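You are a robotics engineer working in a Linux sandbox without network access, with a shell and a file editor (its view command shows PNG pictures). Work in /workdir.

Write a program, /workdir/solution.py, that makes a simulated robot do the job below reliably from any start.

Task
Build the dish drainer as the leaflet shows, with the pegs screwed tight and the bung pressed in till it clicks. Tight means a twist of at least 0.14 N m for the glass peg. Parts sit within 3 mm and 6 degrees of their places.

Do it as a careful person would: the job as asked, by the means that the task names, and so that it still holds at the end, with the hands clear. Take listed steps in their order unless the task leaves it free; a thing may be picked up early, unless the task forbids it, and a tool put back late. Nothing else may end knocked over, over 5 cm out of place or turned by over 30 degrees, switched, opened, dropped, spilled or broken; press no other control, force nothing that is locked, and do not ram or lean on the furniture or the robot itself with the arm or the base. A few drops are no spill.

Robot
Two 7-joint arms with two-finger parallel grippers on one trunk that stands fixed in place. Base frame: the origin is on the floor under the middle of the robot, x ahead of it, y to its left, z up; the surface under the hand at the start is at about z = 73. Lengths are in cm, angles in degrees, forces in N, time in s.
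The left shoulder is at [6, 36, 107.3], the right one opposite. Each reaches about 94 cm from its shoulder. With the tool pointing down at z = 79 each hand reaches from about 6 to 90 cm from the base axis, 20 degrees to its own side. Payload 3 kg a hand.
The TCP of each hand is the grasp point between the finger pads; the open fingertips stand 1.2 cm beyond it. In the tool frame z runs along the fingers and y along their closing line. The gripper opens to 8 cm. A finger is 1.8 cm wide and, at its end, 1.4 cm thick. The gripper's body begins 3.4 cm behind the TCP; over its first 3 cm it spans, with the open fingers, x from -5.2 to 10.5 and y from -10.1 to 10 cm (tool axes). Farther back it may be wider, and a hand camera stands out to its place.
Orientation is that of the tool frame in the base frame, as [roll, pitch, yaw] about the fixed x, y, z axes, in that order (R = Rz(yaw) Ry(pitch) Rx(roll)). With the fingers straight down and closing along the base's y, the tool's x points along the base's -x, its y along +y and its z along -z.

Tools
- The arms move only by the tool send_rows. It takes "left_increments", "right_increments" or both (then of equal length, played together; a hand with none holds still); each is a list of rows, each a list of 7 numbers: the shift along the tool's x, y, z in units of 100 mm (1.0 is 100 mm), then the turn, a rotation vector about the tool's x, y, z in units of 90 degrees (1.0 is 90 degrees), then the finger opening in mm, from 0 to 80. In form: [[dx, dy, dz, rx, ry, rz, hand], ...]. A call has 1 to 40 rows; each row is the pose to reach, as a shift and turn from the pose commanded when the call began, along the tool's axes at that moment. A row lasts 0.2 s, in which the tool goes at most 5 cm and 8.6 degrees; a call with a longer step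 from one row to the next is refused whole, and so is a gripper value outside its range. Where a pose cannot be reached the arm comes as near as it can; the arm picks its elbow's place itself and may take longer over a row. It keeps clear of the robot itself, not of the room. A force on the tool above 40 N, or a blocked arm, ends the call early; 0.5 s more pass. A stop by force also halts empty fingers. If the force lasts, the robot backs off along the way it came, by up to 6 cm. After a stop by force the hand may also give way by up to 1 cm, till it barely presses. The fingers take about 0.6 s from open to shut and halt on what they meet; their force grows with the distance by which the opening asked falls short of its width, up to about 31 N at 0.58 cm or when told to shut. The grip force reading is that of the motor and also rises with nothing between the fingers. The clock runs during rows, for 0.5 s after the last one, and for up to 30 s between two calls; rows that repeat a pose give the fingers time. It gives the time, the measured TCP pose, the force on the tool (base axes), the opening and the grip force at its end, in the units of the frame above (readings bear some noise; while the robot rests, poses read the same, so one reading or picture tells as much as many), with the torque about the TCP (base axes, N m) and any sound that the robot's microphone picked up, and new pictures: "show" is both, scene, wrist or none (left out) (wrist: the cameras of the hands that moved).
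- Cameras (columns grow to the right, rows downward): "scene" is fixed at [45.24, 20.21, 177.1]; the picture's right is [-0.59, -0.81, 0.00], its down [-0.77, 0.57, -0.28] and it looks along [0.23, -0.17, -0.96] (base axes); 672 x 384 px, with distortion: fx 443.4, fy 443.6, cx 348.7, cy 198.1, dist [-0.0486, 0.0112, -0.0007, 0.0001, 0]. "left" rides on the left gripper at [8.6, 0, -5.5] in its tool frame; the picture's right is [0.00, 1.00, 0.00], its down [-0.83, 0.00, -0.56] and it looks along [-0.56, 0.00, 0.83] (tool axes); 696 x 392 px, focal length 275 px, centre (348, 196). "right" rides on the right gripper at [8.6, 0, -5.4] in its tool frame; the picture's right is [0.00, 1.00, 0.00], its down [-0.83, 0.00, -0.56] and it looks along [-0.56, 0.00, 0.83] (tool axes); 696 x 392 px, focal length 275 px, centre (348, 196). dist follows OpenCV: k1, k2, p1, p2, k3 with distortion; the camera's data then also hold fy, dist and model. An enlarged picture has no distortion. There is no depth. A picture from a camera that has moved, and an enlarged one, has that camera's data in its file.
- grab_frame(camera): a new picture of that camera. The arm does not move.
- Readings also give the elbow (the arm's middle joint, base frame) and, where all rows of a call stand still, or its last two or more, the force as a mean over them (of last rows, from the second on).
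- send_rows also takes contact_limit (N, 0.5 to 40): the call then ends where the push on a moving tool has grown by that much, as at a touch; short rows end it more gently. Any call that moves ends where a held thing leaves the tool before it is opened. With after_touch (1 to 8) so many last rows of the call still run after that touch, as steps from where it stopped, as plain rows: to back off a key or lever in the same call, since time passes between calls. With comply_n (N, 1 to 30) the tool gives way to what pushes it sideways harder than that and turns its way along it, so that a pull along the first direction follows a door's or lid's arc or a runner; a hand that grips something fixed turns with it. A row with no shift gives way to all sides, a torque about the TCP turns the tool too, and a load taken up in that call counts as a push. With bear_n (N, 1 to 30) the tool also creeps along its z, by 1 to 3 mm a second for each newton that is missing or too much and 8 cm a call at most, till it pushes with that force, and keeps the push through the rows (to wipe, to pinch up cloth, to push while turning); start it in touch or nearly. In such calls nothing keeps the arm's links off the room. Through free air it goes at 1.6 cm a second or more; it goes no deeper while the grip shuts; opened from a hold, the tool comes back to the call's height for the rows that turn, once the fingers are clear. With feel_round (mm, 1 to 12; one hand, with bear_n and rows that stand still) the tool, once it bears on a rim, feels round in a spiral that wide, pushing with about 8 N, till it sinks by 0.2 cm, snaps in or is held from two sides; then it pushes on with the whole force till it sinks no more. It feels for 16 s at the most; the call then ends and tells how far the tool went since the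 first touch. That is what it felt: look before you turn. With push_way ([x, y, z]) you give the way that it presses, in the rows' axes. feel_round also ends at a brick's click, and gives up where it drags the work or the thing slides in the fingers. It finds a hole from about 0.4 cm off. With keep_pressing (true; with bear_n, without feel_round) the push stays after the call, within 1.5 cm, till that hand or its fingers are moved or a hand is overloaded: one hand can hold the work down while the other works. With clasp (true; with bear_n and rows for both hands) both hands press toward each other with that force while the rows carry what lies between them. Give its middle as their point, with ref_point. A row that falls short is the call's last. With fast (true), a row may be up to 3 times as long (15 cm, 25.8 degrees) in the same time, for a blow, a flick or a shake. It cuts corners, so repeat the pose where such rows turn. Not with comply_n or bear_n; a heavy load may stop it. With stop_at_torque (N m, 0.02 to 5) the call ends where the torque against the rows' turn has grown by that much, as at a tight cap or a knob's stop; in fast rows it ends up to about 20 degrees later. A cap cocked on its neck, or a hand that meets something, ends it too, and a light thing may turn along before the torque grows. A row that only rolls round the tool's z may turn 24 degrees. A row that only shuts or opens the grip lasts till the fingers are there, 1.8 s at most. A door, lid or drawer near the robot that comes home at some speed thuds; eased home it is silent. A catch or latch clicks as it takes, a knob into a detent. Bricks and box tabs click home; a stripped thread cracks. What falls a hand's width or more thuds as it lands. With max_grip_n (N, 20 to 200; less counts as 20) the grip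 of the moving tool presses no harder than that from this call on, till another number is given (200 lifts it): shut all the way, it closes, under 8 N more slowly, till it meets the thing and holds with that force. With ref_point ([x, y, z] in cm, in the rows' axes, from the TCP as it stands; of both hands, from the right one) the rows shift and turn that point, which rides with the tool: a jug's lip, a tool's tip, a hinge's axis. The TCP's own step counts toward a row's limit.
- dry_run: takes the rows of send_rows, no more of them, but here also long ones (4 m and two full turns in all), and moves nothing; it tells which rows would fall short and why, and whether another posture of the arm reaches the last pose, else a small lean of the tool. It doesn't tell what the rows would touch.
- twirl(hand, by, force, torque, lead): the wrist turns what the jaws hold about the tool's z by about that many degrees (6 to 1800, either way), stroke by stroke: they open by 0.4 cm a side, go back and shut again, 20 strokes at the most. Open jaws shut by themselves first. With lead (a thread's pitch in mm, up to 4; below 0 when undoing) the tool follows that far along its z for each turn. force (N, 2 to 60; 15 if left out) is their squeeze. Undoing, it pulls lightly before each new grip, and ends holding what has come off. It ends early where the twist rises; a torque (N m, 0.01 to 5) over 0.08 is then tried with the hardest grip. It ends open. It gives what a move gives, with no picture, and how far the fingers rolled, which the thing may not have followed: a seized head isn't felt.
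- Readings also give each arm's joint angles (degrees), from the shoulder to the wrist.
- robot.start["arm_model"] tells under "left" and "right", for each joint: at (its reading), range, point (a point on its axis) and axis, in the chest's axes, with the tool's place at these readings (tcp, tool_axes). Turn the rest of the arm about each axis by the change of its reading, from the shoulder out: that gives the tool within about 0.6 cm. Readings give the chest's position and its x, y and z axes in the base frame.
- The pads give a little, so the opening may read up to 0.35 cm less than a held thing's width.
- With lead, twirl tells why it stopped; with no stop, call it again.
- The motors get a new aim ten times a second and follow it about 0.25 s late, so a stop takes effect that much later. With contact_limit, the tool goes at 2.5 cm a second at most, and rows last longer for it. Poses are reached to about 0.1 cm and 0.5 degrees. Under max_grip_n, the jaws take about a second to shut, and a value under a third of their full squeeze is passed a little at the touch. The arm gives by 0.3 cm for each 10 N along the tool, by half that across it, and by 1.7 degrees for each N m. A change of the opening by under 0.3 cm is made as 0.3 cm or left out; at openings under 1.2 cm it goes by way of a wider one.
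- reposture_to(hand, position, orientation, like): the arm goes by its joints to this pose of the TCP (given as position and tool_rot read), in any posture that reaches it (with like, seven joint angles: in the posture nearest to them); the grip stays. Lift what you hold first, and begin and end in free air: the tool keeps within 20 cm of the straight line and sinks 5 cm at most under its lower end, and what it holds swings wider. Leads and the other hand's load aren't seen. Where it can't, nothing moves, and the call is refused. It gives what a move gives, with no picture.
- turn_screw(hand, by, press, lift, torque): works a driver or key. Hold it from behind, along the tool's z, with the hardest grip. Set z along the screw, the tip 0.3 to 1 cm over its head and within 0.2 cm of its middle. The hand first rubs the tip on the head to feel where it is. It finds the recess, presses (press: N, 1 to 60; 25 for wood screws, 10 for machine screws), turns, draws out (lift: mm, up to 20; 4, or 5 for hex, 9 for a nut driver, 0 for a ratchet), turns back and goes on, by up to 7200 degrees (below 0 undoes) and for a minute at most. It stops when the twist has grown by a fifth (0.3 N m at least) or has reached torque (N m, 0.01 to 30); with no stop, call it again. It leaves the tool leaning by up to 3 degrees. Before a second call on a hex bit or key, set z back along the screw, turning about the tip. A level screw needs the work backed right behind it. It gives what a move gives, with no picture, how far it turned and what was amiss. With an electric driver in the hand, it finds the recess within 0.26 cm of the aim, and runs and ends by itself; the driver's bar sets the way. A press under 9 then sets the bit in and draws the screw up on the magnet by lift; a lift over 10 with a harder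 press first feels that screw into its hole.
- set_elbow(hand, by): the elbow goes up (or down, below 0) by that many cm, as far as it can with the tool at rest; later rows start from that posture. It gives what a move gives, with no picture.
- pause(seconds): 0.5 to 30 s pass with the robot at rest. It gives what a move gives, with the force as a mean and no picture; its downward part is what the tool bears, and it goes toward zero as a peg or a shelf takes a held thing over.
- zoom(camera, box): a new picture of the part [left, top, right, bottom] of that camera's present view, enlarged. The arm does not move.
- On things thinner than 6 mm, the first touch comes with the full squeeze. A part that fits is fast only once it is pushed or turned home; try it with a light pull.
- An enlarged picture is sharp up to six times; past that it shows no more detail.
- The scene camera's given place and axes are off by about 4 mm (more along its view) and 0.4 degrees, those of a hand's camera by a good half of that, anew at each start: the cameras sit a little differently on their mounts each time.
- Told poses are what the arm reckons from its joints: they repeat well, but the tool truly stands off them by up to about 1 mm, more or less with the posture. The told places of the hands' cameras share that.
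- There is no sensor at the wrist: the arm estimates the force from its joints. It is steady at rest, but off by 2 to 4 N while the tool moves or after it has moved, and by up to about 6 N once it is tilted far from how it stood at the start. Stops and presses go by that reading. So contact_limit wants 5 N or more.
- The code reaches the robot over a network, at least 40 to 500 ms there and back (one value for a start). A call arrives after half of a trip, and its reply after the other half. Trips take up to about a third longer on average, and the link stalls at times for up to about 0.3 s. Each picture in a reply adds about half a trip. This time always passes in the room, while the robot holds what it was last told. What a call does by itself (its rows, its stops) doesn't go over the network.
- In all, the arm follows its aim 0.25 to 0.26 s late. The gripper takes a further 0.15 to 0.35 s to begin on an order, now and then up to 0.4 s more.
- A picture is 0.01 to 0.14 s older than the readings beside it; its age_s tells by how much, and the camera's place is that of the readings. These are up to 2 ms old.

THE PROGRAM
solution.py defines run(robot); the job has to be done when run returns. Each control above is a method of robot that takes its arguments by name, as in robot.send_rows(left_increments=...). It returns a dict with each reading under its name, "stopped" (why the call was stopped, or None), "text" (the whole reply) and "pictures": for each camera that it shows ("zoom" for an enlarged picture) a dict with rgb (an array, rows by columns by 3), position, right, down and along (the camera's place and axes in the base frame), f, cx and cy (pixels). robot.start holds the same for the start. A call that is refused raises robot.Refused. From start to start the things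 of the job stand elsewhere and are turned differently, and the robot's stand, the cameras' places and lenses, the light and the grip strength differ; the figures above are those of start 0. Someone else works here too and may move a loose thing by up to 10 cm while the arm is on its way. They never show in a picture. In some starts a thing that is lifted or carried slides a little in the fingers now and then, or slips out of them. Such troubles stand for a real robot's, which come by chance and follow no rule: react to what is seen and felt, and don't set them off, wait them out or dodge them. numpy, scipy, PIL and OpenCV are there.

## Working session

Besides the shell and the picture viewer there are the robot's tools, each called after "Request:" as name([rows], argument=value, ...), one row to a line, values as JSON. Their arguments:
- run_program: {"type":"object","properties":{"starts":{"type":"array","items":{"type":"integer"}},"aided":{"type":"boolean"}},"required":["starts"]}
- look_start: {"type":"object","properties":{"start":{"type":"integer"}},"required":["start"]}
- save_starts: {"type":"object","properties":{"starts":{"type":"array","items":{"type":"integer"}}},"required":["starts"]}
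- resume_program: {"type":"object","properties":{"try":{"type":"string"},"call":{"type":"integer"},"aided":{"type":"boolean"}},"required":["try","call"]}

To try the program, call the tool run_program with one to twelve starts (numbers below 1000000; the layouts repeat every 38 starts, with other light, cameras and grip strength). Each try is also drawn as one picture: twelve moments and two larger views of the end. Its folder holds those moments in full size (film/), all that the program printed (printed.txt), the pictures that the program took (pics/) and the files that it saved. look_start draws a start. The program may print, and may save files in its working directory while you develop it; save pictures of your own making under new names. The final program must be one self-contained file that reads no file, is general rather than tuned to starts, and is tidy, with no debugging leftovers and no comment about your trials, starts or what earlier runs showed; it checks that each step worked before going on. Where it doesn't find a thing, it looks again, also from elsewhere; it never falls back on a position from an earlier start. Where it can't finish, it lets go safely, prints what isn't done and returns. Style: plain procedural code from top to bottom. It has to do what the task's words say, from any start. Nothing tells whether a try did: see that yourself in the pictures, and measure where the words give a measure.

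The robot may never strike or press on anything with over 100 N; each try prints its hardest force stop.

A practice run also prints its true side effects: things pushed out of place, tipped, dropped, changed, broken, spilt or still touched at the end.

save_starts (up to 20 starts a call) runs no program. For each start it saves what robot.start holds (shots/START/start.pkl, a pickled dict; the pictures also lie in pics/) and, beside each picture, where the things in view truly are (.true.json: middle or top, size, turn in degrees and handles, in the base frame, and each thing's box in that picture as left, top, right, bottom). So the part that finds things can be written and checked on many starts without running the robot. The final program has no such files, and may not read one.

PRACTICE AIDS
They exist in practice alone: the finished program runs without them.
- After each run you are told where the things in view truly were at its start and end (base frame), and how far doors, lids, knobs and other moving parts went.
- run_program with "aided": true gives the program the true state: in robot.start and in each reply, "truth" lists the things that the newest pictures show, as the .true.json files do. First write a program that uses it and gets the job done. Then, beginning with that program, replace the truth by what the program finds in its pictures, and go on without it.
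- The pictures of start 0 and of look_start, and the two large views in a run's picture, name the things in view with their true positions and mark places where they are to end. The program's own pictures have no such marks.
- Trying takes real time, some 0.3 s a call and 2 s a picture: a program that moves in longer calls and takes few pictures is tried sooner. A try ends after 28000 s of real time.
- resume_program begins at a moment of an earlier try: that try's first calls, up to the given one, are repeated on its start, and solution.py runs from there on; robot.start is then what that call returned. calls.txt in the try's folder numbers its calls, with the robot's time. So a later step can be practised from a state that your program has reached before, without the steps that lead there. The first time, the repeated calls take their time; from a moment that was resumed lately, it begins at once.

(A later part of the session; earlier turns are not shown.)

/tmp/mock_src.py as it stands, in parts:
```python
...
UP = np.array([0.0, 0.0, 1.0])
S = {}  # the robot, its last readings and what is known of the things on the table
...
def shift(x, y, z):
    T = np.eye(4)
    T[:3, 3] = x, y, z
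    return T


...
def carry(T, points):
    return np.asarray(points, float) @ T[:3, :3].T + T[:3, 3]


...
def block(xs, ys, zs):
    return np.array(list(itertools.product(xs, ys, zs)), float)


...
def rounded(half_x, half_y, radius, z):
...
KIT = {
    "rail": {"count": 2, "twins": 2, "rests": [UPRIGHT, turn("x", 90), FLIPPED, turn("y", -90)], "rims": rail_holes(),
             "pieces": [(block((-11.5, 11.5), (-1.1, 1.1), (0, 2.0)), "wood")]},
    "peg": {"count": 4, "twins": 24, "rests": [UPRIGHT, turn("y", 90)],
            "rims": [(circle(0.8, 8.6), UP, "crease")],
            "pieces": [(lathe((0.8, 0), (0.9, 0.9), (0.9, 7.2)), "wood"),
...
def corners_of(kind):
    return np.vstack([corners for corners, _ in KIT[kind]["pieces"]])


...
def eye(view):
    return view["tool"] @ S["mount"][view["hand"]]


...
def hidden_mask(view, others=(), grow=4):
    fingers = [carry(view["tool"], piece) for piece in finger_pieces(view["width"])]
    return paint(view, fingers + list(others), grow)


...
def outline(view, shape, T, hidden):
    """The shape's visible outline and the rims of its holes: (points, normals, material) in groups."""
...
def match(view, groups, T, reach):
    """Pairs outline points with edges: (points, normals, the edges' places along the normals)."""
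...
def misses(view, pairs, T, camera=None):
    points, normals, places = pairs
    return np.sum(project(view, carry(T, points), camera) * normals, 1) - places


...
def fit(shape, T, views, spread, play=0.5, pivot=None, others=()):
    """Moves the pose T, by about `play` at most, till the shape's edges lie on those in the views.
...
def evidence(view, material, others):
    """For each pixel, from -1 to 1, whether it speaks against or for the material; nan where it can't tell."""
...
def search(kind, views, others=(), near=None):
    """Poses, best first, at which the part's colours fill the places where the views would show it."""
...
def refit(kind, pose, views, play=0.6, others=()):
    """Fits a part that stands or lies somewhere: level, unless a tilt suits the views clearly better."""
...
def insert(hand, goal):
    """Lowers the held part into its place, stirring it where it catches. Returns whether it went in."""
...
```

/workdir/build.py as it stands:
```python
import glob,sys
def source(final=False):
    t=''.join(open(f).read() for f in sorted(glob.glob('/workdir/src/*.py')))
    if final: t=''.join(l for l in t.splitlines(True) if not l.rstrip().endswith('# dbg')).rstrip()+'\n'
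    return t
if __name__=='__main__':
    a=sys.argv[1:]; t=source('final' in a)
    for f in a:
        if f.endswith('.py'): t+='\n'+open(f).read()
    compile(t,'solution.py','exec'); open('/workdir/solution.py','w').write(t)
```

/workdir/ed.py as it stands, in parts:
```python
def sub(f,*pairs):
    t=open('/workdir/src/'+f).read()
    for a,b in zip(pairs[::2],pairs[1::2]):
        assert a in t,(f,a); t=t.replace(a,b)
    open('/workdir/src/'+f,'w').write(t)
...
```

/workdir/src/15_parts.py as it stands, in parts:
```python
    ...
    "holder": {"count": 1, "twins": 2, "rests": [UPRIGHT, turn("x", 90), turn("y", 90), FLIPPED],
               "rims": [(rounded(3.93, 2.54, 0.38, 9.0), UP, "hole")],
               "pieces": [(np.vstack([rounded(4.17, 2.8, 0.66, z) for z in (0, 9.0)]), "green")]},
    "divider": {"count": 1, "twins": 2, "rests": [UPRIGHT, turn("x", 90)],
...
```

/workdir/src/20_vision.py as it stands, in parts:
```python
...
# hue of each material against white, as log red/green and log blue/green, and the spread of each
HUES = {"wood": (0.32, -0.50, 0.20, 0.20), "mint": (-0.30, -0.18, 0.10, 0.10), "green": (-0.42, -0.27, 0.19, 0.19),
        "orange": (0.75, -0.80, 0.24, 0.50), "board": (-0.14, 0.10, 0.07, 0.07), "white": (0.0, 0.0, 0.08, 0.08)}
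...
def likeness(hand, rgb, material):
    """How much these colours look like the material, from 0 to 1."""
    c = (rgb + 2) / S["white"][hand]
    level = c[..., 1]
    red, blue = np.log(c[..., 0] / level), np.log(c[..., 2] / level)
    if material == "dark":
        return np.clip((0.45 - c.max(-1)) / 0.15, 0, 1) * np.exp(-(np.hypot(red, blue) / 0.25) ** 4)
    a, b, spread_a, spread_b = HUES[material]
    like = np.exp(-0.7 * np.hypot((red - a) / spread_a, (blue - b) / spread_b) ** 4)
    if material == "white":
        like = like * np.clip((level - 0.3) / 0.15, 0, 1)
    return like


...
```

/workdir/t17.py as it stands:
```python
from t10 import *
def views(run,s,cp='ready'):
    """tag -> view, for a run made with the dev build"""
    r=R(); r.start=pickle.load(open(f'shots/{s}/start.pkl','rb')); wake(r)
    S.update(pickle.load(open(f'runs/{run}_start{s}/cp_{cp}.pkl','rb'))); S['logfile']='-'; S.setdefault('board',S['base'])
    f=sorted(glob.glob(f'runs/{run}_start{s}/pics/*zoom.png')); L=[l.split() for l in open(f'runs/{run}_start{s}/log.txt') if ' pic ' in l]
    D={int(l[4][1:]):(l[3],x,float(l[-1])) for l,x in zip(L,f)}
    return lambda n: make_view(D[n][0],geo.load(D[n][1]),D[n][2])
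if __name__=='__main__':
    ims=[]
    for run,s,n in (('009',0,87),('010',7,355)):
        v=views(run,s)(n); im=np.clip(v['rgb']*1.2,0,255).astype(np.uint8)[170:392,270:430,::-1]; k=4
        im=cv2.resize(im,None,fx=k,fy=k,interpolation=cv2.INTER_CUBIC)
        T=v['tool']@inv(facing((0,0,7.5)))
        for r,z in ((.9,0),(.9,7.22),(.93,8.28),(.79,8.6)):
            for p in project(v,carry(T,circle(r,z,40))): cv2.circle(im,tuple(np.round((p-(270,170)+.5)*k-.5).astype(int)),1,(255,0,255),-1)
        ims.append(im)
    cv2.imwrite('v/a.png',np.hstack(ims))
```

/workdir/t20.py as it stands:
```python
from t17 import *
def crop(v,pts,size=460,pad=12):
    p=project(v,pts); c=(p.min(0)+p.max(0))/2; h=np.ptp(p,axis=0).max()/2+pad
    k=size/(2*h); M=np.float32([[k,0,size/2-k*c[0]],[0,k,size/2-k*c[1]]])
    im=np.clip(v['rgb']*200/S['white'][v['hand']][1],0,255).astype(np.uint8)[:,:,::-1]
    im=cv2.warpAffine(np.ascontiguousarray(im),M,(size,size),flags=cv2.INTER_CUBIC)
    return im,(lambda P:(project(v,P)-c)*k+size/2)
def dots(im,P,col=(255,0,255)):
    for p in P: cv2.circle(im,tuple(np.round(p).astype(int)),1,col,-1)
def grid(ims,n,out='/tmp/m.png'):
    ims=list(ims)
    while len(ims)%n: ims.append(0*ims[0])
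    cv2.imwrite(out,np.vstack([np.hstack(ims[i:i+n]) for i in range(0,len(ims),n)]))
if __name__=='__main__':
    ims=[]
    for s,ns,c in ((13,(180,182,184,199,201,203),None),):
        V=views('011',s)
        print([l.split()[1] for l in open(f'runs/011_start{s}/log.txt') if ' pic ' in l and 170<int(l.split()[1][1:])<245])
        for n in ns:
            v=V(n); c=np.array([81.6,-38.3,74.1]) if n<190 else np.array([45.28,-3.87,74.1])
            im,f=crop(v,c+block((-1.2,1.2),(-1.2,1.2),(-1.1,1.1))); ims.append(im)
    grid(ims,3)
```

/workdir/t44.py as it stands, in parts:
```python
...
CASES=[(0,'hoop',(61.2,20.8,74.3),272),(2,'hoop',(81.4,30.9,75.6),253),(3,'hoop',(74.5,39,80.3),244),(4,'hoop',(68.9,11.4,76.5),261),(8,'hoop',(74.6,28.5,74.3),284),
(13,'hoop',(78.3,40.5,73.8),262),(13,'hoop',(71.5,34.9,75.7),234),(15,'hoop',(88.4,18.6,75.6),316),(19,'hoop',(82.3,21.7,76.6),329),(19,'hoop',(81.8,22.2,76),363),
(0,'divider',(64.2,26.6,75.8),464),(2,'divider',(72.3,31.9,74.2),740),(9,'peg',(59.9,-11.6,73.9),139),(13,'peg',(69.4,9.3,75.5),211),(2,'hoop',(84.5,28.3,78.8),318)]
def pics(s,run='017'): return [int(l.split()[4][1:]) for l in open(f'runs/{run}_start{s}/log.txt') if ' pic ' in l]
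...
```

```bash
cd /workdir && cat > t45.py <<'E'
from t20 import *
import re
def takes(kind,pat='01[367]'):
    for f in sorted(glob.glob(f'runs/{pat}_start*/log.txt')):
        run,s=re.search(r'(\d+)_start(\d+)',f).groups()
        for l in open(f):
            m=re.search(r'#(\d+) take %s \w+ q([\d.]+) \[[^]]*\] \[([^]]*)\]'%kind,l)
            if m: yield run,int(s),int(m[1]),float(m[2]),np.array(m[3].split(),float)
if __name__=='__main__':
    import matplotlib; 
E
python3 - <<'E'
import sys; sys.path.insert(0,'/workdir')
import os; os.chdir('/workdir')
from t20 import *
exec(open('t45.py').read().split("if __name__")[0])
rows=[];last=None
for run,s,n,q,p in takes('holder'):
    if (run,s)!=last: V=views(run,s); last=(run,s)
    v=V(n); rgb=cv2.GaussianBlur(v['rgb'],(0,0),1.5); c=(rgb+2)/S['white'][v['hand']]
    red,blue=np.log(c[...,0]/c[...,1]),np.log(c[...,2]/c[...,1])
    m=(red<-0.12)&(blue<-0.08); m=cv2.erode(m.astype(np.uint8),np.ones((7,7)))>0
    lv=c[...,1]
    out=[]
    for a,b in((0,.2),(.2,.5),(.5,.75),(.75,2)):
        k=m&(lv>=a)&(lv<b)
        out.append('(%.2f %.2f %5d)'%(np.median(red[k]),np.median(blue[k]),k.sum()) if k.sum()>300 else ' '*19)
    if (run,s,v['hand']) not in rows: print(run,s,n,v['hand'][0],q,*out); rows.append((run,s,v['hand']))
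E
```

```text
013 0 253 l 0.64 (-0.46 -0.37 18071) (-0.36 -0.27 21833) (-0.28 -0.19  8123)                    
013 0 266 r 0.76 (-0.41 -0.32 11715) (-0.35 -0.24 30495) (-0.29 -0.17 17425) (-0.27 -0.14   307)
013 10 253 l 0.86 (-0.46 -0.35 16777) (-0.39 -0.24 27566) (-0.29 -0.18  8692) (-0.18 -0.12   503)
013 15 572 l 0.87 (-0.54 -0.40  8127) (-0.37 -0.26 33754) (-0.28 -0.17  7229) (-0.25 -0.14   347)
013 15 586 r 0.88 (-0.39 -0.28 18597) (-0.33 -0.22 28201) (-0.26 -0.17 11334)                    
013 18 264 r 0.81 (-0.52 -0.33 20062) (-0.40 -0.24 32300) (-0.26 -0.16 13771)                    
013 2 400 l 0.78 (-0.49 -0.36 13457) (-0.34 -0.23 34802) (-0.29 -0.19  4461)                    
013 4 328 l 0.61 (-0.49 -0.40 26621) (-0.33 -0.24 18792) (-0.25 -0.17  9750)                    
013 5 250 l 0.72 (-0.46 -0.35 25652) (-0.31 -0.21 27297) (-0.28 -0.18  1872)                    
013 5 263 r 0.78 (-0.45 -0.31 10971) (-0.36 -0.22 30151) (-0.29 -0.17 16193)                    
013 8 352 r 0.76 (-0.54 -0.42 17862) (-0.34 -0.26 29005) (-0.29 -0.19  3117)                    
016 1 275 l 0.73 (-0.50 -0.36 26167) (-0.39 -0.26 16409) (-0.27 -0.17 15366)                    
016 1 288 r 0.8 (-0.48 -0.35  8246) (-0.38 -0.23 31150) (-0.33 -0.19  6144) (-0.29 -0.16 13051)
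016 11 357 l 0.71 (-0.45 -0.38 23822) (-0.28 -0.21 24084) (-0.28 -0.20  6993)                    
016 13 355 l 0.87 (-0.51 -0.32  8708) (-0.41 -0.23 32865) (-0.27 -0.17 14748) (-0.18 -0.12  1524)
016 14 291 l 0.69 (-0.52 -0.39 27259) (-0.40 -0.28 11069) (-0.28 -0.20  9162) (-0.27 -0.20 11438)
016 14 304 r 0.22 (-0.46 -0.34 21528) (-0.36 -0.23 29124) (-0.28 -0.19 12228)                    
016 16 266 l 0.83 (-0.50 -0.39 11499) (-0.31 -0.22 43009) (-0.30 -0.19   814)                    
016 17 292 l 0.89 (-0.49 -0.38  9572) (-0.38 -0.24 33252) (-0.27 -0.16 15983) (-0.24 -0.12   739)
016 17 306 r 0.82 (-0.41 -0.34  8171) (-0.33 -0.21 32456) (-0.29 -0.17 14068) (-0.26 -0.14  4191)
016 18 280 l 0.94 (-0.40 -0.31 15124) (-0.39 -0.24 28297) (-0.29 -0.17  4190)                    
016 6 313 l 0.89 (-0.45 -0.34 11702) (-0.39 -0.23 30614) (-0.29 -0.19  7472) (-0.25 -0.17  7569)
016 7 319 l 0.9 (-0.51 -0.31 20309) (-0.44 -0.24 25434) (-0.28 -0.15  8029)                    
016 9 317 l 0.82 (-0.51 -0.37 13385) (-0.39 -0.26 22389) (-0.27 -0.17 19622) (-0.27 -0.14  1176)
017 0 301 l 0.65 (-0.46 -0.36 18401) (-0.35 -0.26 22398) (-0.28 -0.19  6558)                    
017 0 407 r 0.74 (-0.38 -0.33 18351) (-0.34 -0.27 23154) (-0.25 -0.20 11645) (-0.25 -0.13   731)
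017 10 455 l 0.9 (-0.46 -0.37 13010) (-0.39 -0.23 28887) (-0.30 -0.19  7479) (-0.25 -0.16  3616)
017 13 444 l 0.88 (-0.51 -0.32  9644) (-0.42 -0.23 32221) (-0.27 -0.16 15100) (-0.17 -0.11   645)
017 15 415 l 0.88 (-0.52 -0.38  9551) (-0.38 -0.27 32035) (-0.27 -0.17  7181)                    
017 15 494 r 0.83 (-0.39 -0.30 14940) (-0.35 -0.23 28200) (-0.28 -0.17 14686)                    
017 17 463 l 0.89 (-0.48 -0.37 10357) (-0.38 -0.24 32328) (-0.27 -0.15 16044) (-0.23 -0.12   376)
017 17 527 r 0.74 (-0.36 -0.34   341) (-0.26 -0.15  5340) (-0.29 -0.17 55358) (-0.22 -0.10   819)
017 19 464 l 0.93 (-0.48 -0.35  9441) (-0.37 -0.22 31933) (-0.30 -0.17  8082) (-0.25 -0.14  1861)
017 2 681 l 0.76 (-0.47 -0.35 14265) (-0.33 -0.23 37206) (-0.29 -0.18  2358)                    
017 3 419 l 0.83 (-0.50 -0.38 25819) (-0.39 -0.26 16002) (-0.30 -0.18 15441) (-0.27 -0.16  2270)
017 3 471 r 0.63                                         (-0.28 -0.18 58319) (-0.25 -0.12  5189)
017 4 351 l 0.6 (-0.49 -0.40 28938) (-0.29 -0.20 21953) (-0.26 -0.16  5008)                    
017 5 440 l 0.79 (-0.47 -0.36 24173) (-0.31 -0.24 24903) (-0.28 -0.18  6111)                    
017 5 489 r 0.72 (-0.46 -0.32 11144) (-0.36 -0.22 30894) (-0.29 -0.17 15959)                    
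017 8 448 l 0.88 (-0.48 -0.31 16969) (-0.40 -0.23 29478) (-0.30 -0.17  5158)                    
017 9 430 l 0.82 (-0.50 -0.35 16502) (-0.39 -0.25 20018) (-0.27 -0.17 19534)                    
```

```bash
cd /workdir && cat t10.py | head -20; cat ed.py; python3 - <<'E'
import sys; sys.path.insert(0,'/workdir')
from ed import *
sub('20_vision','''"green": (-0.42, -0.27, 0.19, 0.19),''','''"green": (-0.42, -0.28, 0.15, 0.15),''',
'''    like = np.exp(-0.7 * np.hypot((red - a)''','''    if material == "green":  # it pales where it is brightly lit
        a, b = (hue * (1.25 - np.minimum(level, 0.75)) for hue in (a, b))
    like = np.exp(-0.7 * np.hypot((red - a)''')
E
cat > t46.py <<'E'
from t45 import *
ims=[];last=None;Q=[]
for run,s,n,q,p in takes('holder'):
    if (run,s)!=last: V=views(run,s); last=(run,s)
    v=V(n); g=search('holder',[v],[],(p[0],p[1],6))
    g=[x for x in g if x[1][2,2]>.9]
    if not g or abs(p[2]-73.5)>1: continue
    T,q2=refit('holder',g[0][1],[v]); Q.append((q,q2))
    if (run,s,n) in (('016',14,321),('016',14,408),('013',0,253),('013',4,328),('016',18,280),('016',1,288)):
        im,f=crop(v,carry(T,corners_of('holder')),500)
        pr=match(v,outline(v,KIT['holder'],T,hidden_mask(v)),T,5); r=misses(v,pr,T); P=f(carry(T,pr[0]))
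        dots(im,P[np.abs(r)<1.5],(0,255,0)); dots(im,P[np.abs(r)>=1.5],(0,0,255)); dots(im,P[np.isnan(r)],(255,0,0)); cv2.putText(im,'%s %d %.2f'%(run,s,q2),(4,16),0,.6,(0,0,255),2); ims.append(im)
    if len(ims)==6: break
print(np.array(Q).T.round(2)); grid(ims,3)
E
sed -i '/^if __name__/,$d' t45.py; time python3 t46.py
```

```text
import build,glob,json,pickle,mont,geo,sys,time
exec(build.source())
class R: pass
def load(run,s):
    r=R(); r.start=pickle.load(open(f'shots/{s}/start.pkl','rb')); wake(r); S['logfile']='-'
    S.update(pickle.load(open(f'runs/{run}_start{s}/state.pkl','rb')))
    S['board']=S['base']=shift(*S['base'][:3,3])@turn('z',heading(S['base'][:3,0]))
    f=sorted(glob.glob(f'runs/{run}_start{s}/pics/*zoom.png'))
    return [make_view('right' if i<11 else 'left',geo.load(x),8.) for i,x in enumerate(f)]
def truth(s):
    T={}
    for c in ('scene','left','right'):
        d=json.load(open(f'shots/{s}/pics/000_{c}.true.json'))
        for t in d['things']: T[(t['name'],tuple(t['centre']))]=t
    return list(T.values())
if __name__=='__main__':
  for s in map(int,sys.argv[1:]):
    V=load('007',s); tr=truth(s); S['logfile']='/dev/null'; t0=time.time(); out=[]
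    for kinds,views in ((('rail','peg','bung'),V[7:9]),(('bung',),V[9:11]),(('holder','hoop','divider'),V[17:19])):
        known=[]
def sub(f,*pairs):
    t=open('/workdir/src/'+f).read()
    for a,b in zip(pairs[::2],pairs[1::2]):
        assert a in t,(f,a); t=t.replace(a,b)
    open('/workdir/src/'+f,'w').write(t)
def cut(f,a,b,new):
    """replace from the first a up to the next b (None: the end)"""
    t=open('/workdir/src/'+f).read(); i=t.index(a); j=len(t) if b is None else t.index(b,i+1)
    open('/workdir/src/'+f,'w').write(t[:i]+new+t[j:])
[[0.64 0.76 0.86 0.87 0.88 0.81 0.78 0.83 0.7  0.8  0.7  0.71 0.69 0.7  0.7  0.71 0.82 0.78 0.61 0.72 0.78 0.76 0.78 0.78 0.75 0.77 0.79 0.77 0.78 0.79 0.78 0.77 0.78 0.73 0.8  0.71 0.87 0.69 0.22 0.41 0.39 0.56 0.83
  0.89 0.82 0.94]
 [0.6  0.81 0.8  0.87 0.89 0.76 0.22 0.78 0.76 0.73 0.23 0.2  0.76 0.77 0.73 0.78 0.74 0.76 0.42 0.78 0.73 0.79 0.77 0.79 0.77 0.8  0.76 0.78 0.79 0.82 0.77 0.78 0.77 0.76 0.77 0.2  0.85 0.54 0.31 0.52 0.43 0.52 0.82
  0.86 0.84 0.94]]Traceback (most recent call last):
  File "<stdin>", line 3, in <module>
  File "/workdir/ed.py", line 2, in sub
    t=open('/workdir/src/'+f).read()
      ~~~~^^^^^^^^^^^^^^^^^^^
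FileNotFoundError: [Errno 2] No such file or directory: '/workdir/src/20_vision'

real	0m34.783s
user	0m34.424s
sys	0m1.074s
```

View /tmp/m.png

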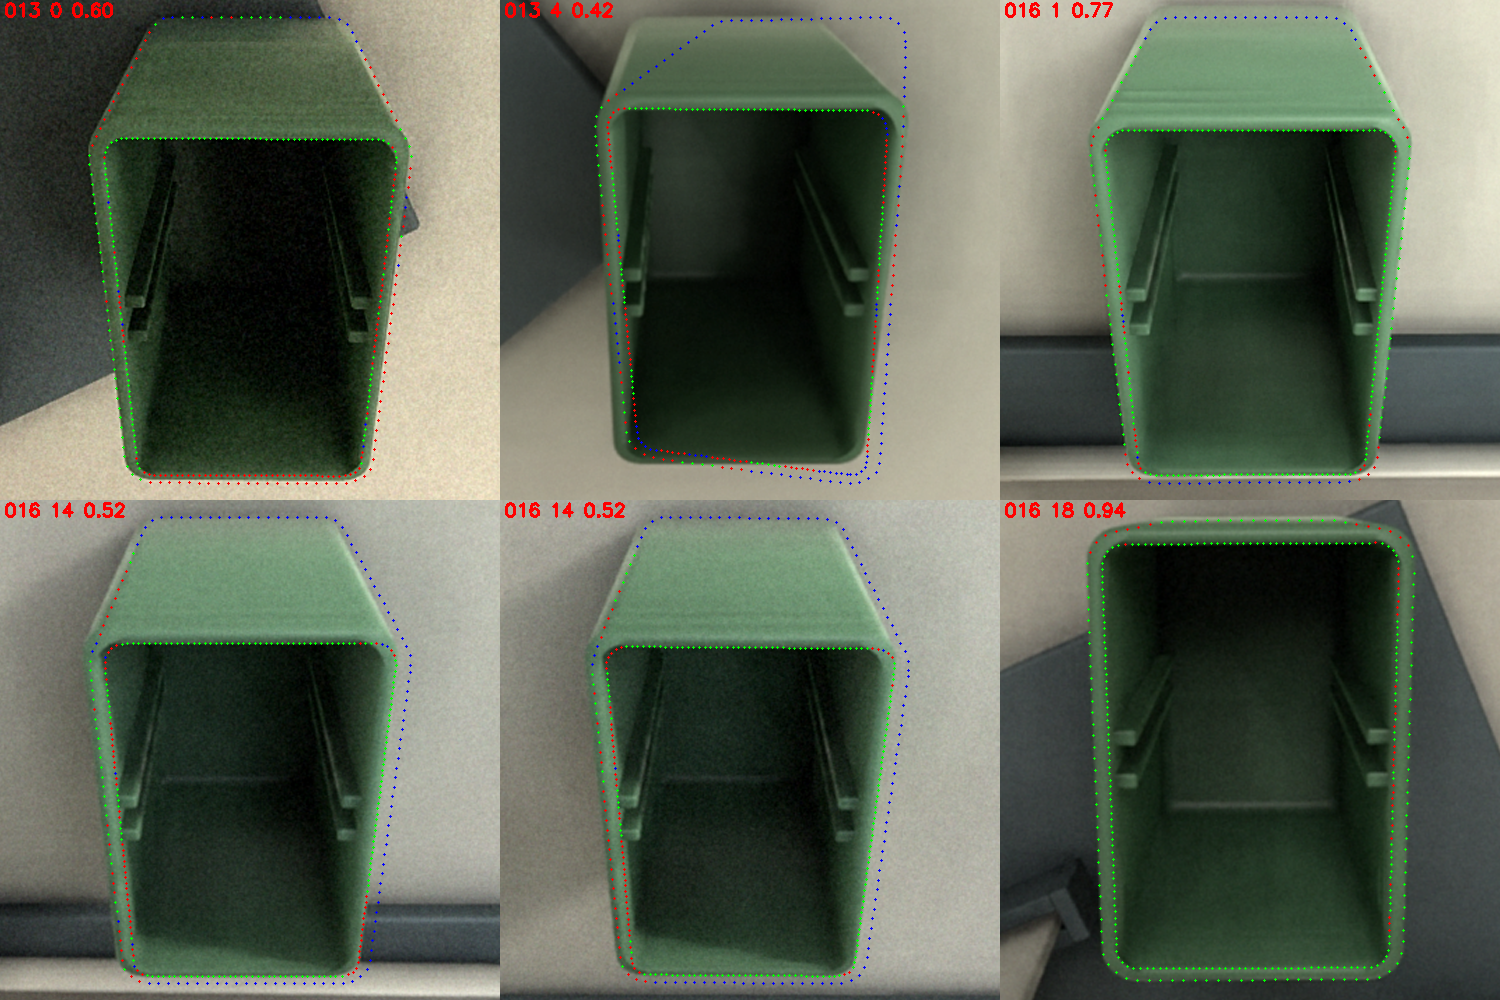

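```bash
cd /workdir && sed -i "s#open('/workdir/src/'+f#open('/workdir/src/'+f.replace('.py','')+'.py'#g" ed.py && python3 - <<'E'
import sys; sys.path.insert(0,'/workdir')
from ed import *
sub('20_vision','''"green": (-0.42, -0.27, 0.19, 0.19),''','''"green": (-0.42, -0.28, 0.17, 0.15),''',
'''    like = np.exp(-0.7 * np.hypot((red - a)''','''    if material == "green":  # it pales where it is brightly lit
        a, b = (hue * (1.25 - np.minimum(level, 0.8)) for hue in (a, b))
    like = np.exp(-0.7 * np.hypot((red - a)''')
E
time python3 t46.py
```

```text
[[0.64 0.76 0.86 0.87 0.88 0.81 0.78 0.83 0.7  0.8  0.7  0.71 0.69 0.7  0.7  0.71 0.82 0.78 0.61 0.72 0.78 0.76 0.78 0.78 0.75 0.77 0.79 0.77 0.78 0.79 0.78 0.77 0.78 0.73 0.8  0.71 0.87 0.69 0.22 0.41 0.39 0.56 0.83
  0.89 0.82 0.94]
 [0.61 0.86 0.9  0.93 0.91 0.85 0.91 0.85 0.83 0.8  0.82 0.82 0.82 0.83 0.83 0.87 0.82 0.79 0.69 0.44 0.81 0.83 0.78 0.84 0.32 0.82 0.81 0.79 0.83 0.85 0.81 0.83 0.81 0.67 0.95 0.19 0.98 0.61 0.51 0.61 0.56 0.55 0.38
  0.97 0.93 0.94]]
real	0m33.875s
user	0m33.592s
sys	0m0.938s
```

View /tmp/m.png

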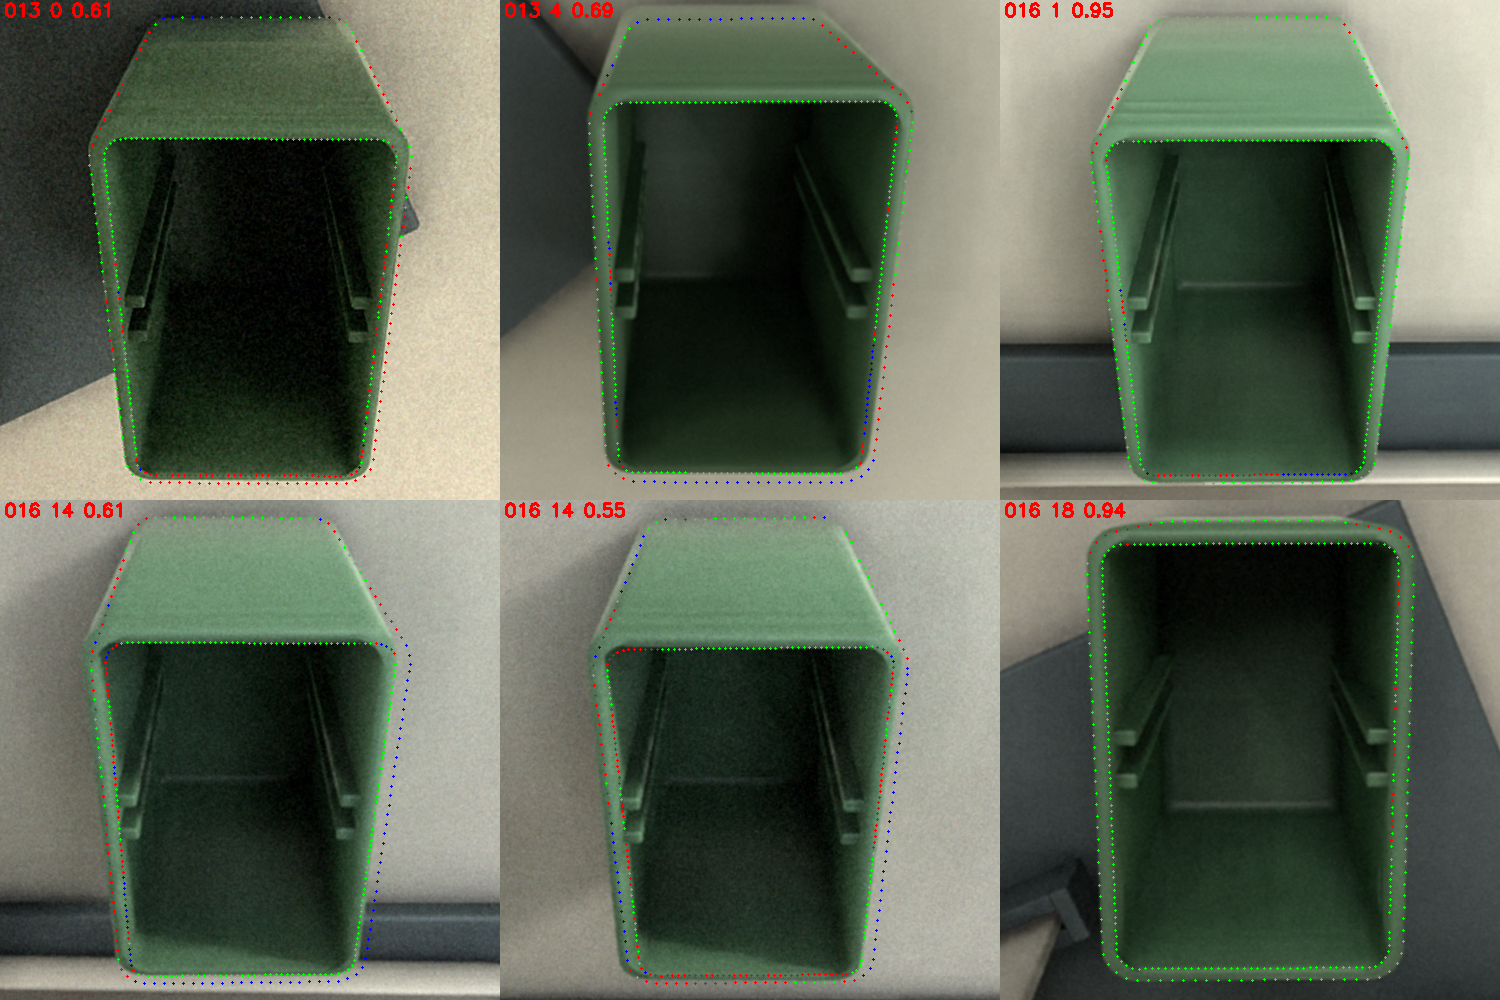

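```bash
cd /workdir && for f in runs/01[67]_start*; do echo -n "${f#runs/} "; grep calibrated $f/log.txt | sed -E 's/ +/ /g; s/\[ /[/g' | awk '{gsub(/[\[\]]/,""); printf "%s %s %s %s | z %s q%.2f   ", substr($4,1,1),$5,$6,$7,$14,$NF}'; grep "in place holder" $f/log.txt | head -1| sed -E 's/ +/ /g; s/\[ /[/g' | cut -d' ' -f6-9; done 2>&1 | cut -c1-170
```

```text
016_start1 r 0.24 0.27 -0.15 | z 73.96 q0.99   l -0.16 -0.1 -0.05 | z 73.99 q0.98   q0.80 [-0.03 0.01 -0.2
016_start11 r -0.01 -0.23 -0.25 | z 73.98 q1.00   l -0.12 -0.04 0.02 | z 73.98 q0.98   q0.70 [0.02 -0.01 -0.12
016_start13 r 0.03 0.12 -0.36 | z 73.98 q0.99   l 0.09 -0.03 -0.29 | z 73.93 q0.98   q0.78 [-0.01 -0. -0.05
016_start14 r -0.02 0.08 -0.38 | z 74.05 q0.98   l 0.01 -0.02 -0.33 | z 73.99 q0.97   q0.66 [-0.03 0.02 -0.24
016_start16 r -0.13 0.15 0.84 | z 74.03 q0.99   l -0.04 -0. 0.46 | z 74.04 q0.98   q0.65 [-0. 0.01 0.02
016_start17 r 0.03 -0.11 0.14 | z 73.97 q0.99   l 0.06 0.1 0.14 | z 73.95 q0.98   q0.78 [0.02 0. -0.04
016_start18 r 0.19 -0.23 -0.33 | z 74.01 q0.99   l -0.1 0.1 -0.03 | z 73.97 q0.98   q0.69 [0. 0. -0.19
016_start19 r 0.19 0.11 -0.27 | z 74.01 q0.99   l -0.18 0.05 -0.11 | z 73.98 q0.98   016_start3 r -0.05 0.21 -0.05 | z 73.96 q0.99   l -0.28 0.22 0.41 | z 73.94 q0.98   0
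016_start7 r -0.07 0.06 -0.14 | z 74.02 q0.99   l -0.04 0.02 -0.16 | z 73.99 q0.98   q0.80 [-0.01 -0.01 -0.02
016_start9 r -0.08 0.23 -0.05 | z 73.99 q0.99   l 0.19 -0.18 -0.53 | z 73.99 q0.99   q0.75 [-0.02 -0. -0.08
017_start0 r -0.29 -0.17 0.08 | z 74.04 q0.99   l -0.03 0.22 0.2 | z 73.9 q0.98   q0.78 [-0.05 0.01 -0.08
017_start10 r -0.4 0.01 0.03 | z 73.97 q0.99   l 0.24 0.19 0.26 | z 73.96 q0.98   q0.74 [-0.02 0.01 0.
017_start13 r 0.03 0.12 -0.36 | z 73.98 q0.99   l 0.1 -0.03 -0.29 | z 73.94 q0.98   q0.80 [0.03 -0. -0.12
017_start15 r -0.19 -0.03 0.12 | z 73.97 q0.99   l 0.12 0.03 -0.44 | z 74.01 q0.98   q0.84 [-0.02 0.01 -0.12
017_start17 r 0.03 -0.11 0.14 | z 73.97 q0.99   l 0.06 0.11 0.14 | z 73.94 q0.98   q0.78 [-0.04 0.01 -0.08
017_start19 r 0.19 0.11 -0.27 | z 74.01 q0.99   l -0.19 0.05 -0.11 | z 73.98 q0.98   q0.79 [0.01 -0.02 -0.07
017_start2 r 0.1 -0.13 0.03 | z 73.93 q1.00   l 0.01 0.25 -0.43 | z 73.87 q0.99   q0.72 [0.03 -0.02 -0.04
017_start3 r -0.05 0.22 -0.06 | z 73.97 q0.99   l -0.28 0.22 0.41 | z 73.95 q0.98   q0.76 [-0.01 0.01 -0.13
017_start4 r -0.11 0. -0.54 | z 74.05 q0.98   l -0.05 -0.13 0.13 | z 73.95 q0.98   q0.67 [-0.03 0.01 -0.1
017_start5 r 0.28 -0.1 -0.15 | z 74.04 q0.99   l -0.23 0.08 -0.15 | z 74.07 q0.98   q0.80 [-0.01 -0.01 -0.13
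017_start8 r 0.03 -0.09 -0.07 | z 73.99 q0.99   l 0.11 0.03 0.07 | z 73.98 q0.98   q0.81 [-0.02 -0.01 -0.05
017_start9 r -0.09 0.23 -0.05 | z 74. q0.99   l 0.18 -0.17 -0.53 | z 73.98 q0.99   q0.73 [0.01 0. -0.02
```

```bash
cd /workdir && cat > t47.py <<'E'
from t45 import *
from scipy.optimize import least_squares
D=[];last=None
def shape(p):
    return {"rims":[(rounded(p[0],p[1],p[2],p[6]),UP,"hole")],"pieces":[(np.vstack([rounded(p[3]-p[7]*(z==0),p[4]-p[7]*(z==0),p[5],z) for z in (0,p[6])]),"green")]}
p0=np.array([3.93,2.54,.38,4.17,2.8,.66,9.,0])
for run,s,n,q,p in takes('holder'):
    if (run,s)!=last: V=views(run,s); last=(run,s); cnt=0
    if q<0.3 or abs(p[2]-73.5)>.8 or cnt>=3: continue
    v=V(n); g=[x for x in search('holder',[v],[],(p[0],p[1],6)) if x[1][2,2]>.9]
    if not g: continue
    T,q2=refit('holder',g[0][1],[v])
    if q2<0.5 or T[2,2]<.9999: continue
    cnt+=1; D.append((run,s,v['hand'][0],{k:v[k] for k in v if k in('rgb','f','centre','tool','hand','width')},T,dict(S['mount']),dict(S['white'])))
pickle.dump(D,open('/tmp/hold.pkl','wb')); print(len(D))
def score(p,zs=0.02):
    out=[]
    for run,s,h,v,T,m,w in D:
        S['mount'],S['white']=m,w
        T2,q=fit(shape(p),T,[v],(.5,.5,zs,.2,.2,3),.4,shift(*carry(T,(0,0,4.5)))); out.append((q,T2[2,3]-T[2,3]))
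    return np.array(out)
print(score(p0).T[0].mean()); print(score(p0,.3).T.round(2))
best=score(p0)[:,0].mean(); p=p0.copy()
for it in range(2):
  for i in range(8):
    for d in (-.04,.04):
        while True:
            p2=p.copy(); p2[i]+=d; sc=score(p2)[:,0].mean()
            if sc>best+.001: best,p=sc,p2
            else: break
  print(best,p)
print(score(p)[:,0].round(2))
E
time python3 t47.py
```

```text
49
0.8734373120156746
[[ 0.75  0.9   0.92  0.91  0.92  0.91  0.9   0.82  0.87  0.8   0.75  0.77  0.72  0.95  0.93  0.76  0.57  0.58  0.92  0.95  0.94  0.95  0.95  0.96  0.68  0.68  0.95  0.91  0.91  0.92  0.94  0.87  0.9   0.85  0.93  0.96
   0.96  0.96  0.8   0.74  0.83  0.81  0.6   0.9   0.89  0.88  0.86  0.93  0.92]
 [-0.09 -0.05 -0.08  0.   -0.06 -0.   -0.06 -0.07 -0.08  0.01  0.12  0.13  0.01  0.   -0.08 -0.21  0.    0.22 -0.08 -0.06  0.   -0.07 -0.08 -0.06  0.12  0.16 -0.05  0.02  0.03 -0.07 -0.08 -0.07 -0.07 -0.09 -0.08 -0.08
  -0.1  -0.09 -0.07 -0.08 -0.05 -0.08  0.09 -0.08 -0.   -0.07 -0.05 -0.05 -0.06]]
0.9073951093101567 [3.89 2.54 0.38 4.17 2.8  0.62 8.96 0.  ]
0.9073951093101567 [3.89 2.54 0.38 4.17 2.8  0.62 8.96 0.  ]
[0.88 0.93 0.93 0.92 0.91 0.91 0.92 0.89 0.87 0.91 0.91 0.86 0.84 0.96 0.99 0.8  0.56 0.59 0.99 0.96 0.95 0.99 0.97 0.97 0.8  0.77 0.96 0.95 0.95 0.99 0.99 0.89 0.9  0.88 1.   0.98 1.   0.97 0.9  0.88 0.9  0.85 0.89
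 0.96 0.9  0.94 0.94 0.94 0.93]
real	2m54.232s
user	2m52.237s
sys	0m1.982s
```

```bash
cd /workdir && python3 - <<'E'
import sys; sys.path.insert(0,'/workdir')
from ed import *
sub('15_parts','rounded(3.93, 2.54, 0.38, 9.0)','rounded(3.89, 2.54, 0.38, 8.95)','rounded(4.17, 2.8, 0.66, z) for z in (0, 9.0)','rounded(4.17, 2.8, 0.62, z) for z in (0, 8.95)')
E
grep -n "green" src/20_vision.py; grep -n "8.95" src/15_parts.py
cat t43.py t36.py
```

```text
3:# hue of each material against white, as log red/green and log blue/green, and the spread of each
4:HUES = {"wood": (0.32, -0.50, 0.20, 0.20), "mint": (-0.30, -0.18, 0.10, 0.10), "green": (-0.42, -0.28, 0.17, 0.15),
52:    if material == "green":  # it pales where it is brightly lit
76:               "rims": [(rounded(3.89, 2.54, 0.38, 8.95), UP, "hole")],
77:               "pieces": [(np.vstack([rounded(4.17, 2.8, 0.62, z) for z in (0, 8.95)]), "green")]},
from t17 import *
def show(run,s,calls,mat='dark',cp='ready',out='/tmp/m.png'):
    V=views(run,s,cp); rows=[]
    for n in calls:
        v=V(n); im=np.clip(v['rgb']*190/S['white'][v['hand']][1],0,255).astype(np.uint8)[:,:,::-1]
        e=evidence(v,mat,[]); m=np.nan_to_num(e)
        rows.append(np.hstack([im,np.dstack([np.isnan(e)*255,np.clip(m,0,1)*255,np.clip(-m,0,1)*120]).astype(np.uint8)]))
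    cv2.imwrite(out,np.vstack(rows))
if __name__=='__main__': show(sys.argv[1],int(sys.argv[2]),[int(x) for x in sys.argv[3:]])
"""survey regression on saved views: t36.py KINDS RUN_startS..."""
from t37 import *
def survey_views(run,s):
    c=cal_views(run,s); S['logfile']='/dev/null'; V=views(run,s); S['logfile']='/dev/null'; bs=[]
    S['board']=S['base']=c['base']
    for hand in ('right','left'):
        b,q=calibrate(hand,*c[hand]); bs.append(as_six(b)); S['board']=S['base']=nudge(np.mean(bs,0)*(1,1,1,0,0,1))
    L=[l.split() for l in open(f'runs/{run}_start{s}/log.txt')]; out={}; hand=None
    for l in L:
        if len(l)<3: continue
        if l[2]=='calibrated': hand=l[3]; out[hand]=[]
        if l[2]=='find' and l[3]!='base': hand=None
        if l[2]=='pic' and hand: out[hand].append(V(int(l[1][1:])))
    return out
if __name__=='__main__':
  kinds=sys.argv[1].split(',') if sys.argv[1]!='all' else list(KIT)
  for f in sys.argv[2:]:
    run,s=f[:3],int(f.split('start')[1]); W=survey_views(run,s); tr=truth(s); out=[]; t0=time.time()
    S['parts']=[{"kind": kind, "pose": None, "seen": None, "fitted": False, "inspected": False} for kind in kinds for _ in range(KIT[kind]["count"])]; S['held']={}
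    for hand in ('right','left'):
        look_around=lambda *a:W[hand]; survey.__globals__['look_around']=look_around
        survey(hand,(1,28*side_of(hand),0))
    for p in S['parts']:
        kind=p['kind']
        if p['pose'] is None: out.append(kind+' MISSING'); continue
        c=centre_of(p); t=min((t for t in tr if kind in t['name']),key=lambda t:np.linalg.norm(c-t['centre']),default=None)
        if t is None: continue
        e=c-t['centre']; tl=angle(UP,p['pose'][:3,2])
        if np.abs(e).max()>.3 or abs(tl-t['tilt'])>5: out.append(kind+' %s t%.0f/%d'%(e,tl,t['tilt']))
    print(f,'%.0fs'%(time.time()-t0),'; '.join(out),flush=True)
```

```bash
cd /workdir && cat > t48.py <<'E'
from t44 import *
def case_views(s,c,n0):
    """the survey views and the close views after a drop"""
    cps=sorted(int(re.search(r'cp_d(\d+)',f)[1]) for f in glob.glob(f'runs/017_start{s}/cp_d*.pkl'))
    cp=min([n for n in cps if n>n0]); V=views('017',s,'d%d'%cp); ns=[n for n in pics(s) if n0<n<=cp]
    return [V(n) for n in ns],ns
if __name__=='__main__':
    ims=[]
    for s,k,c,n0 in CASES:
        if k=='peg' or n0==318: continue
        W,ns=case_views(s,c,n0); c=np.array(c); print(s,k,ns,[round(v['f']/np.linalg.norm(eye(v)[:3,3]-c)) for v in W])
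        v=W[-2]; pts=c+block((-7,7),(-7,7),(0,)); im,f=crop(v,pts,280,0)
        e=evidence(v,'dark' if k=='hoop' else 'pale',[]); m=np.nan_to_num(e); v2=dict(v,rgb=np.dstack([np.clip(-m,0,1)*.5,np.clip(m,0,1),np.isnan(e)*1.])*S['white'][v['hand']][1]*1.27)
        cv2.putText(im,f'{s} {k}',(4,16),0,.55,(0,0,255),2); ims+= [im,crop(v2,pts,280,0)[0]]
    grid(ims,6)
E
python3 t48.py
```

```text
0 hoop [276, 278, 280, 282, 284, 286] [8, 8, 7, 19, 22, 16]
2 hoop [257, 259, 261, 264, 266, 268] [8, 7, 6, 19, 21, 19]
3 hoop [248, 250, 252, 255, 258, 260] [9, 8, 8, 19, 21, 19]
4 hoop [265, 267, 269, 271, 274, 276] [8, 7, 8, 10, 16, 18]
8 hoop [288, 290, 292, 294, 297, 299] [8, 6, 5, 19, 21, 19]
13 hoop [266, 268, 270, 273, 275, 277] [7, 7, 7, 19, 22, 19]
13 hoop [238, 240, 242] [9, 7, 6]
15 hoop [320, 322, 324, 326, 328, 330] [8, 6, 6, 22, 21, 18]
19 hoop [333, 335, 337, 339, 341, 343] [8, 7, 7, 19, 21, 19]
19 hoop [367, 369, 371, 373, 375, 377] [8, 7, 7, 19, 22, 19]
0 divider [468, 470, 472, 474, 476, 478] [9, 7, 7, 19, 21, 19]
2 divider [744, 746, 748, 750, 753, 755] [8, 7, 6, 19, 22, 19]
```

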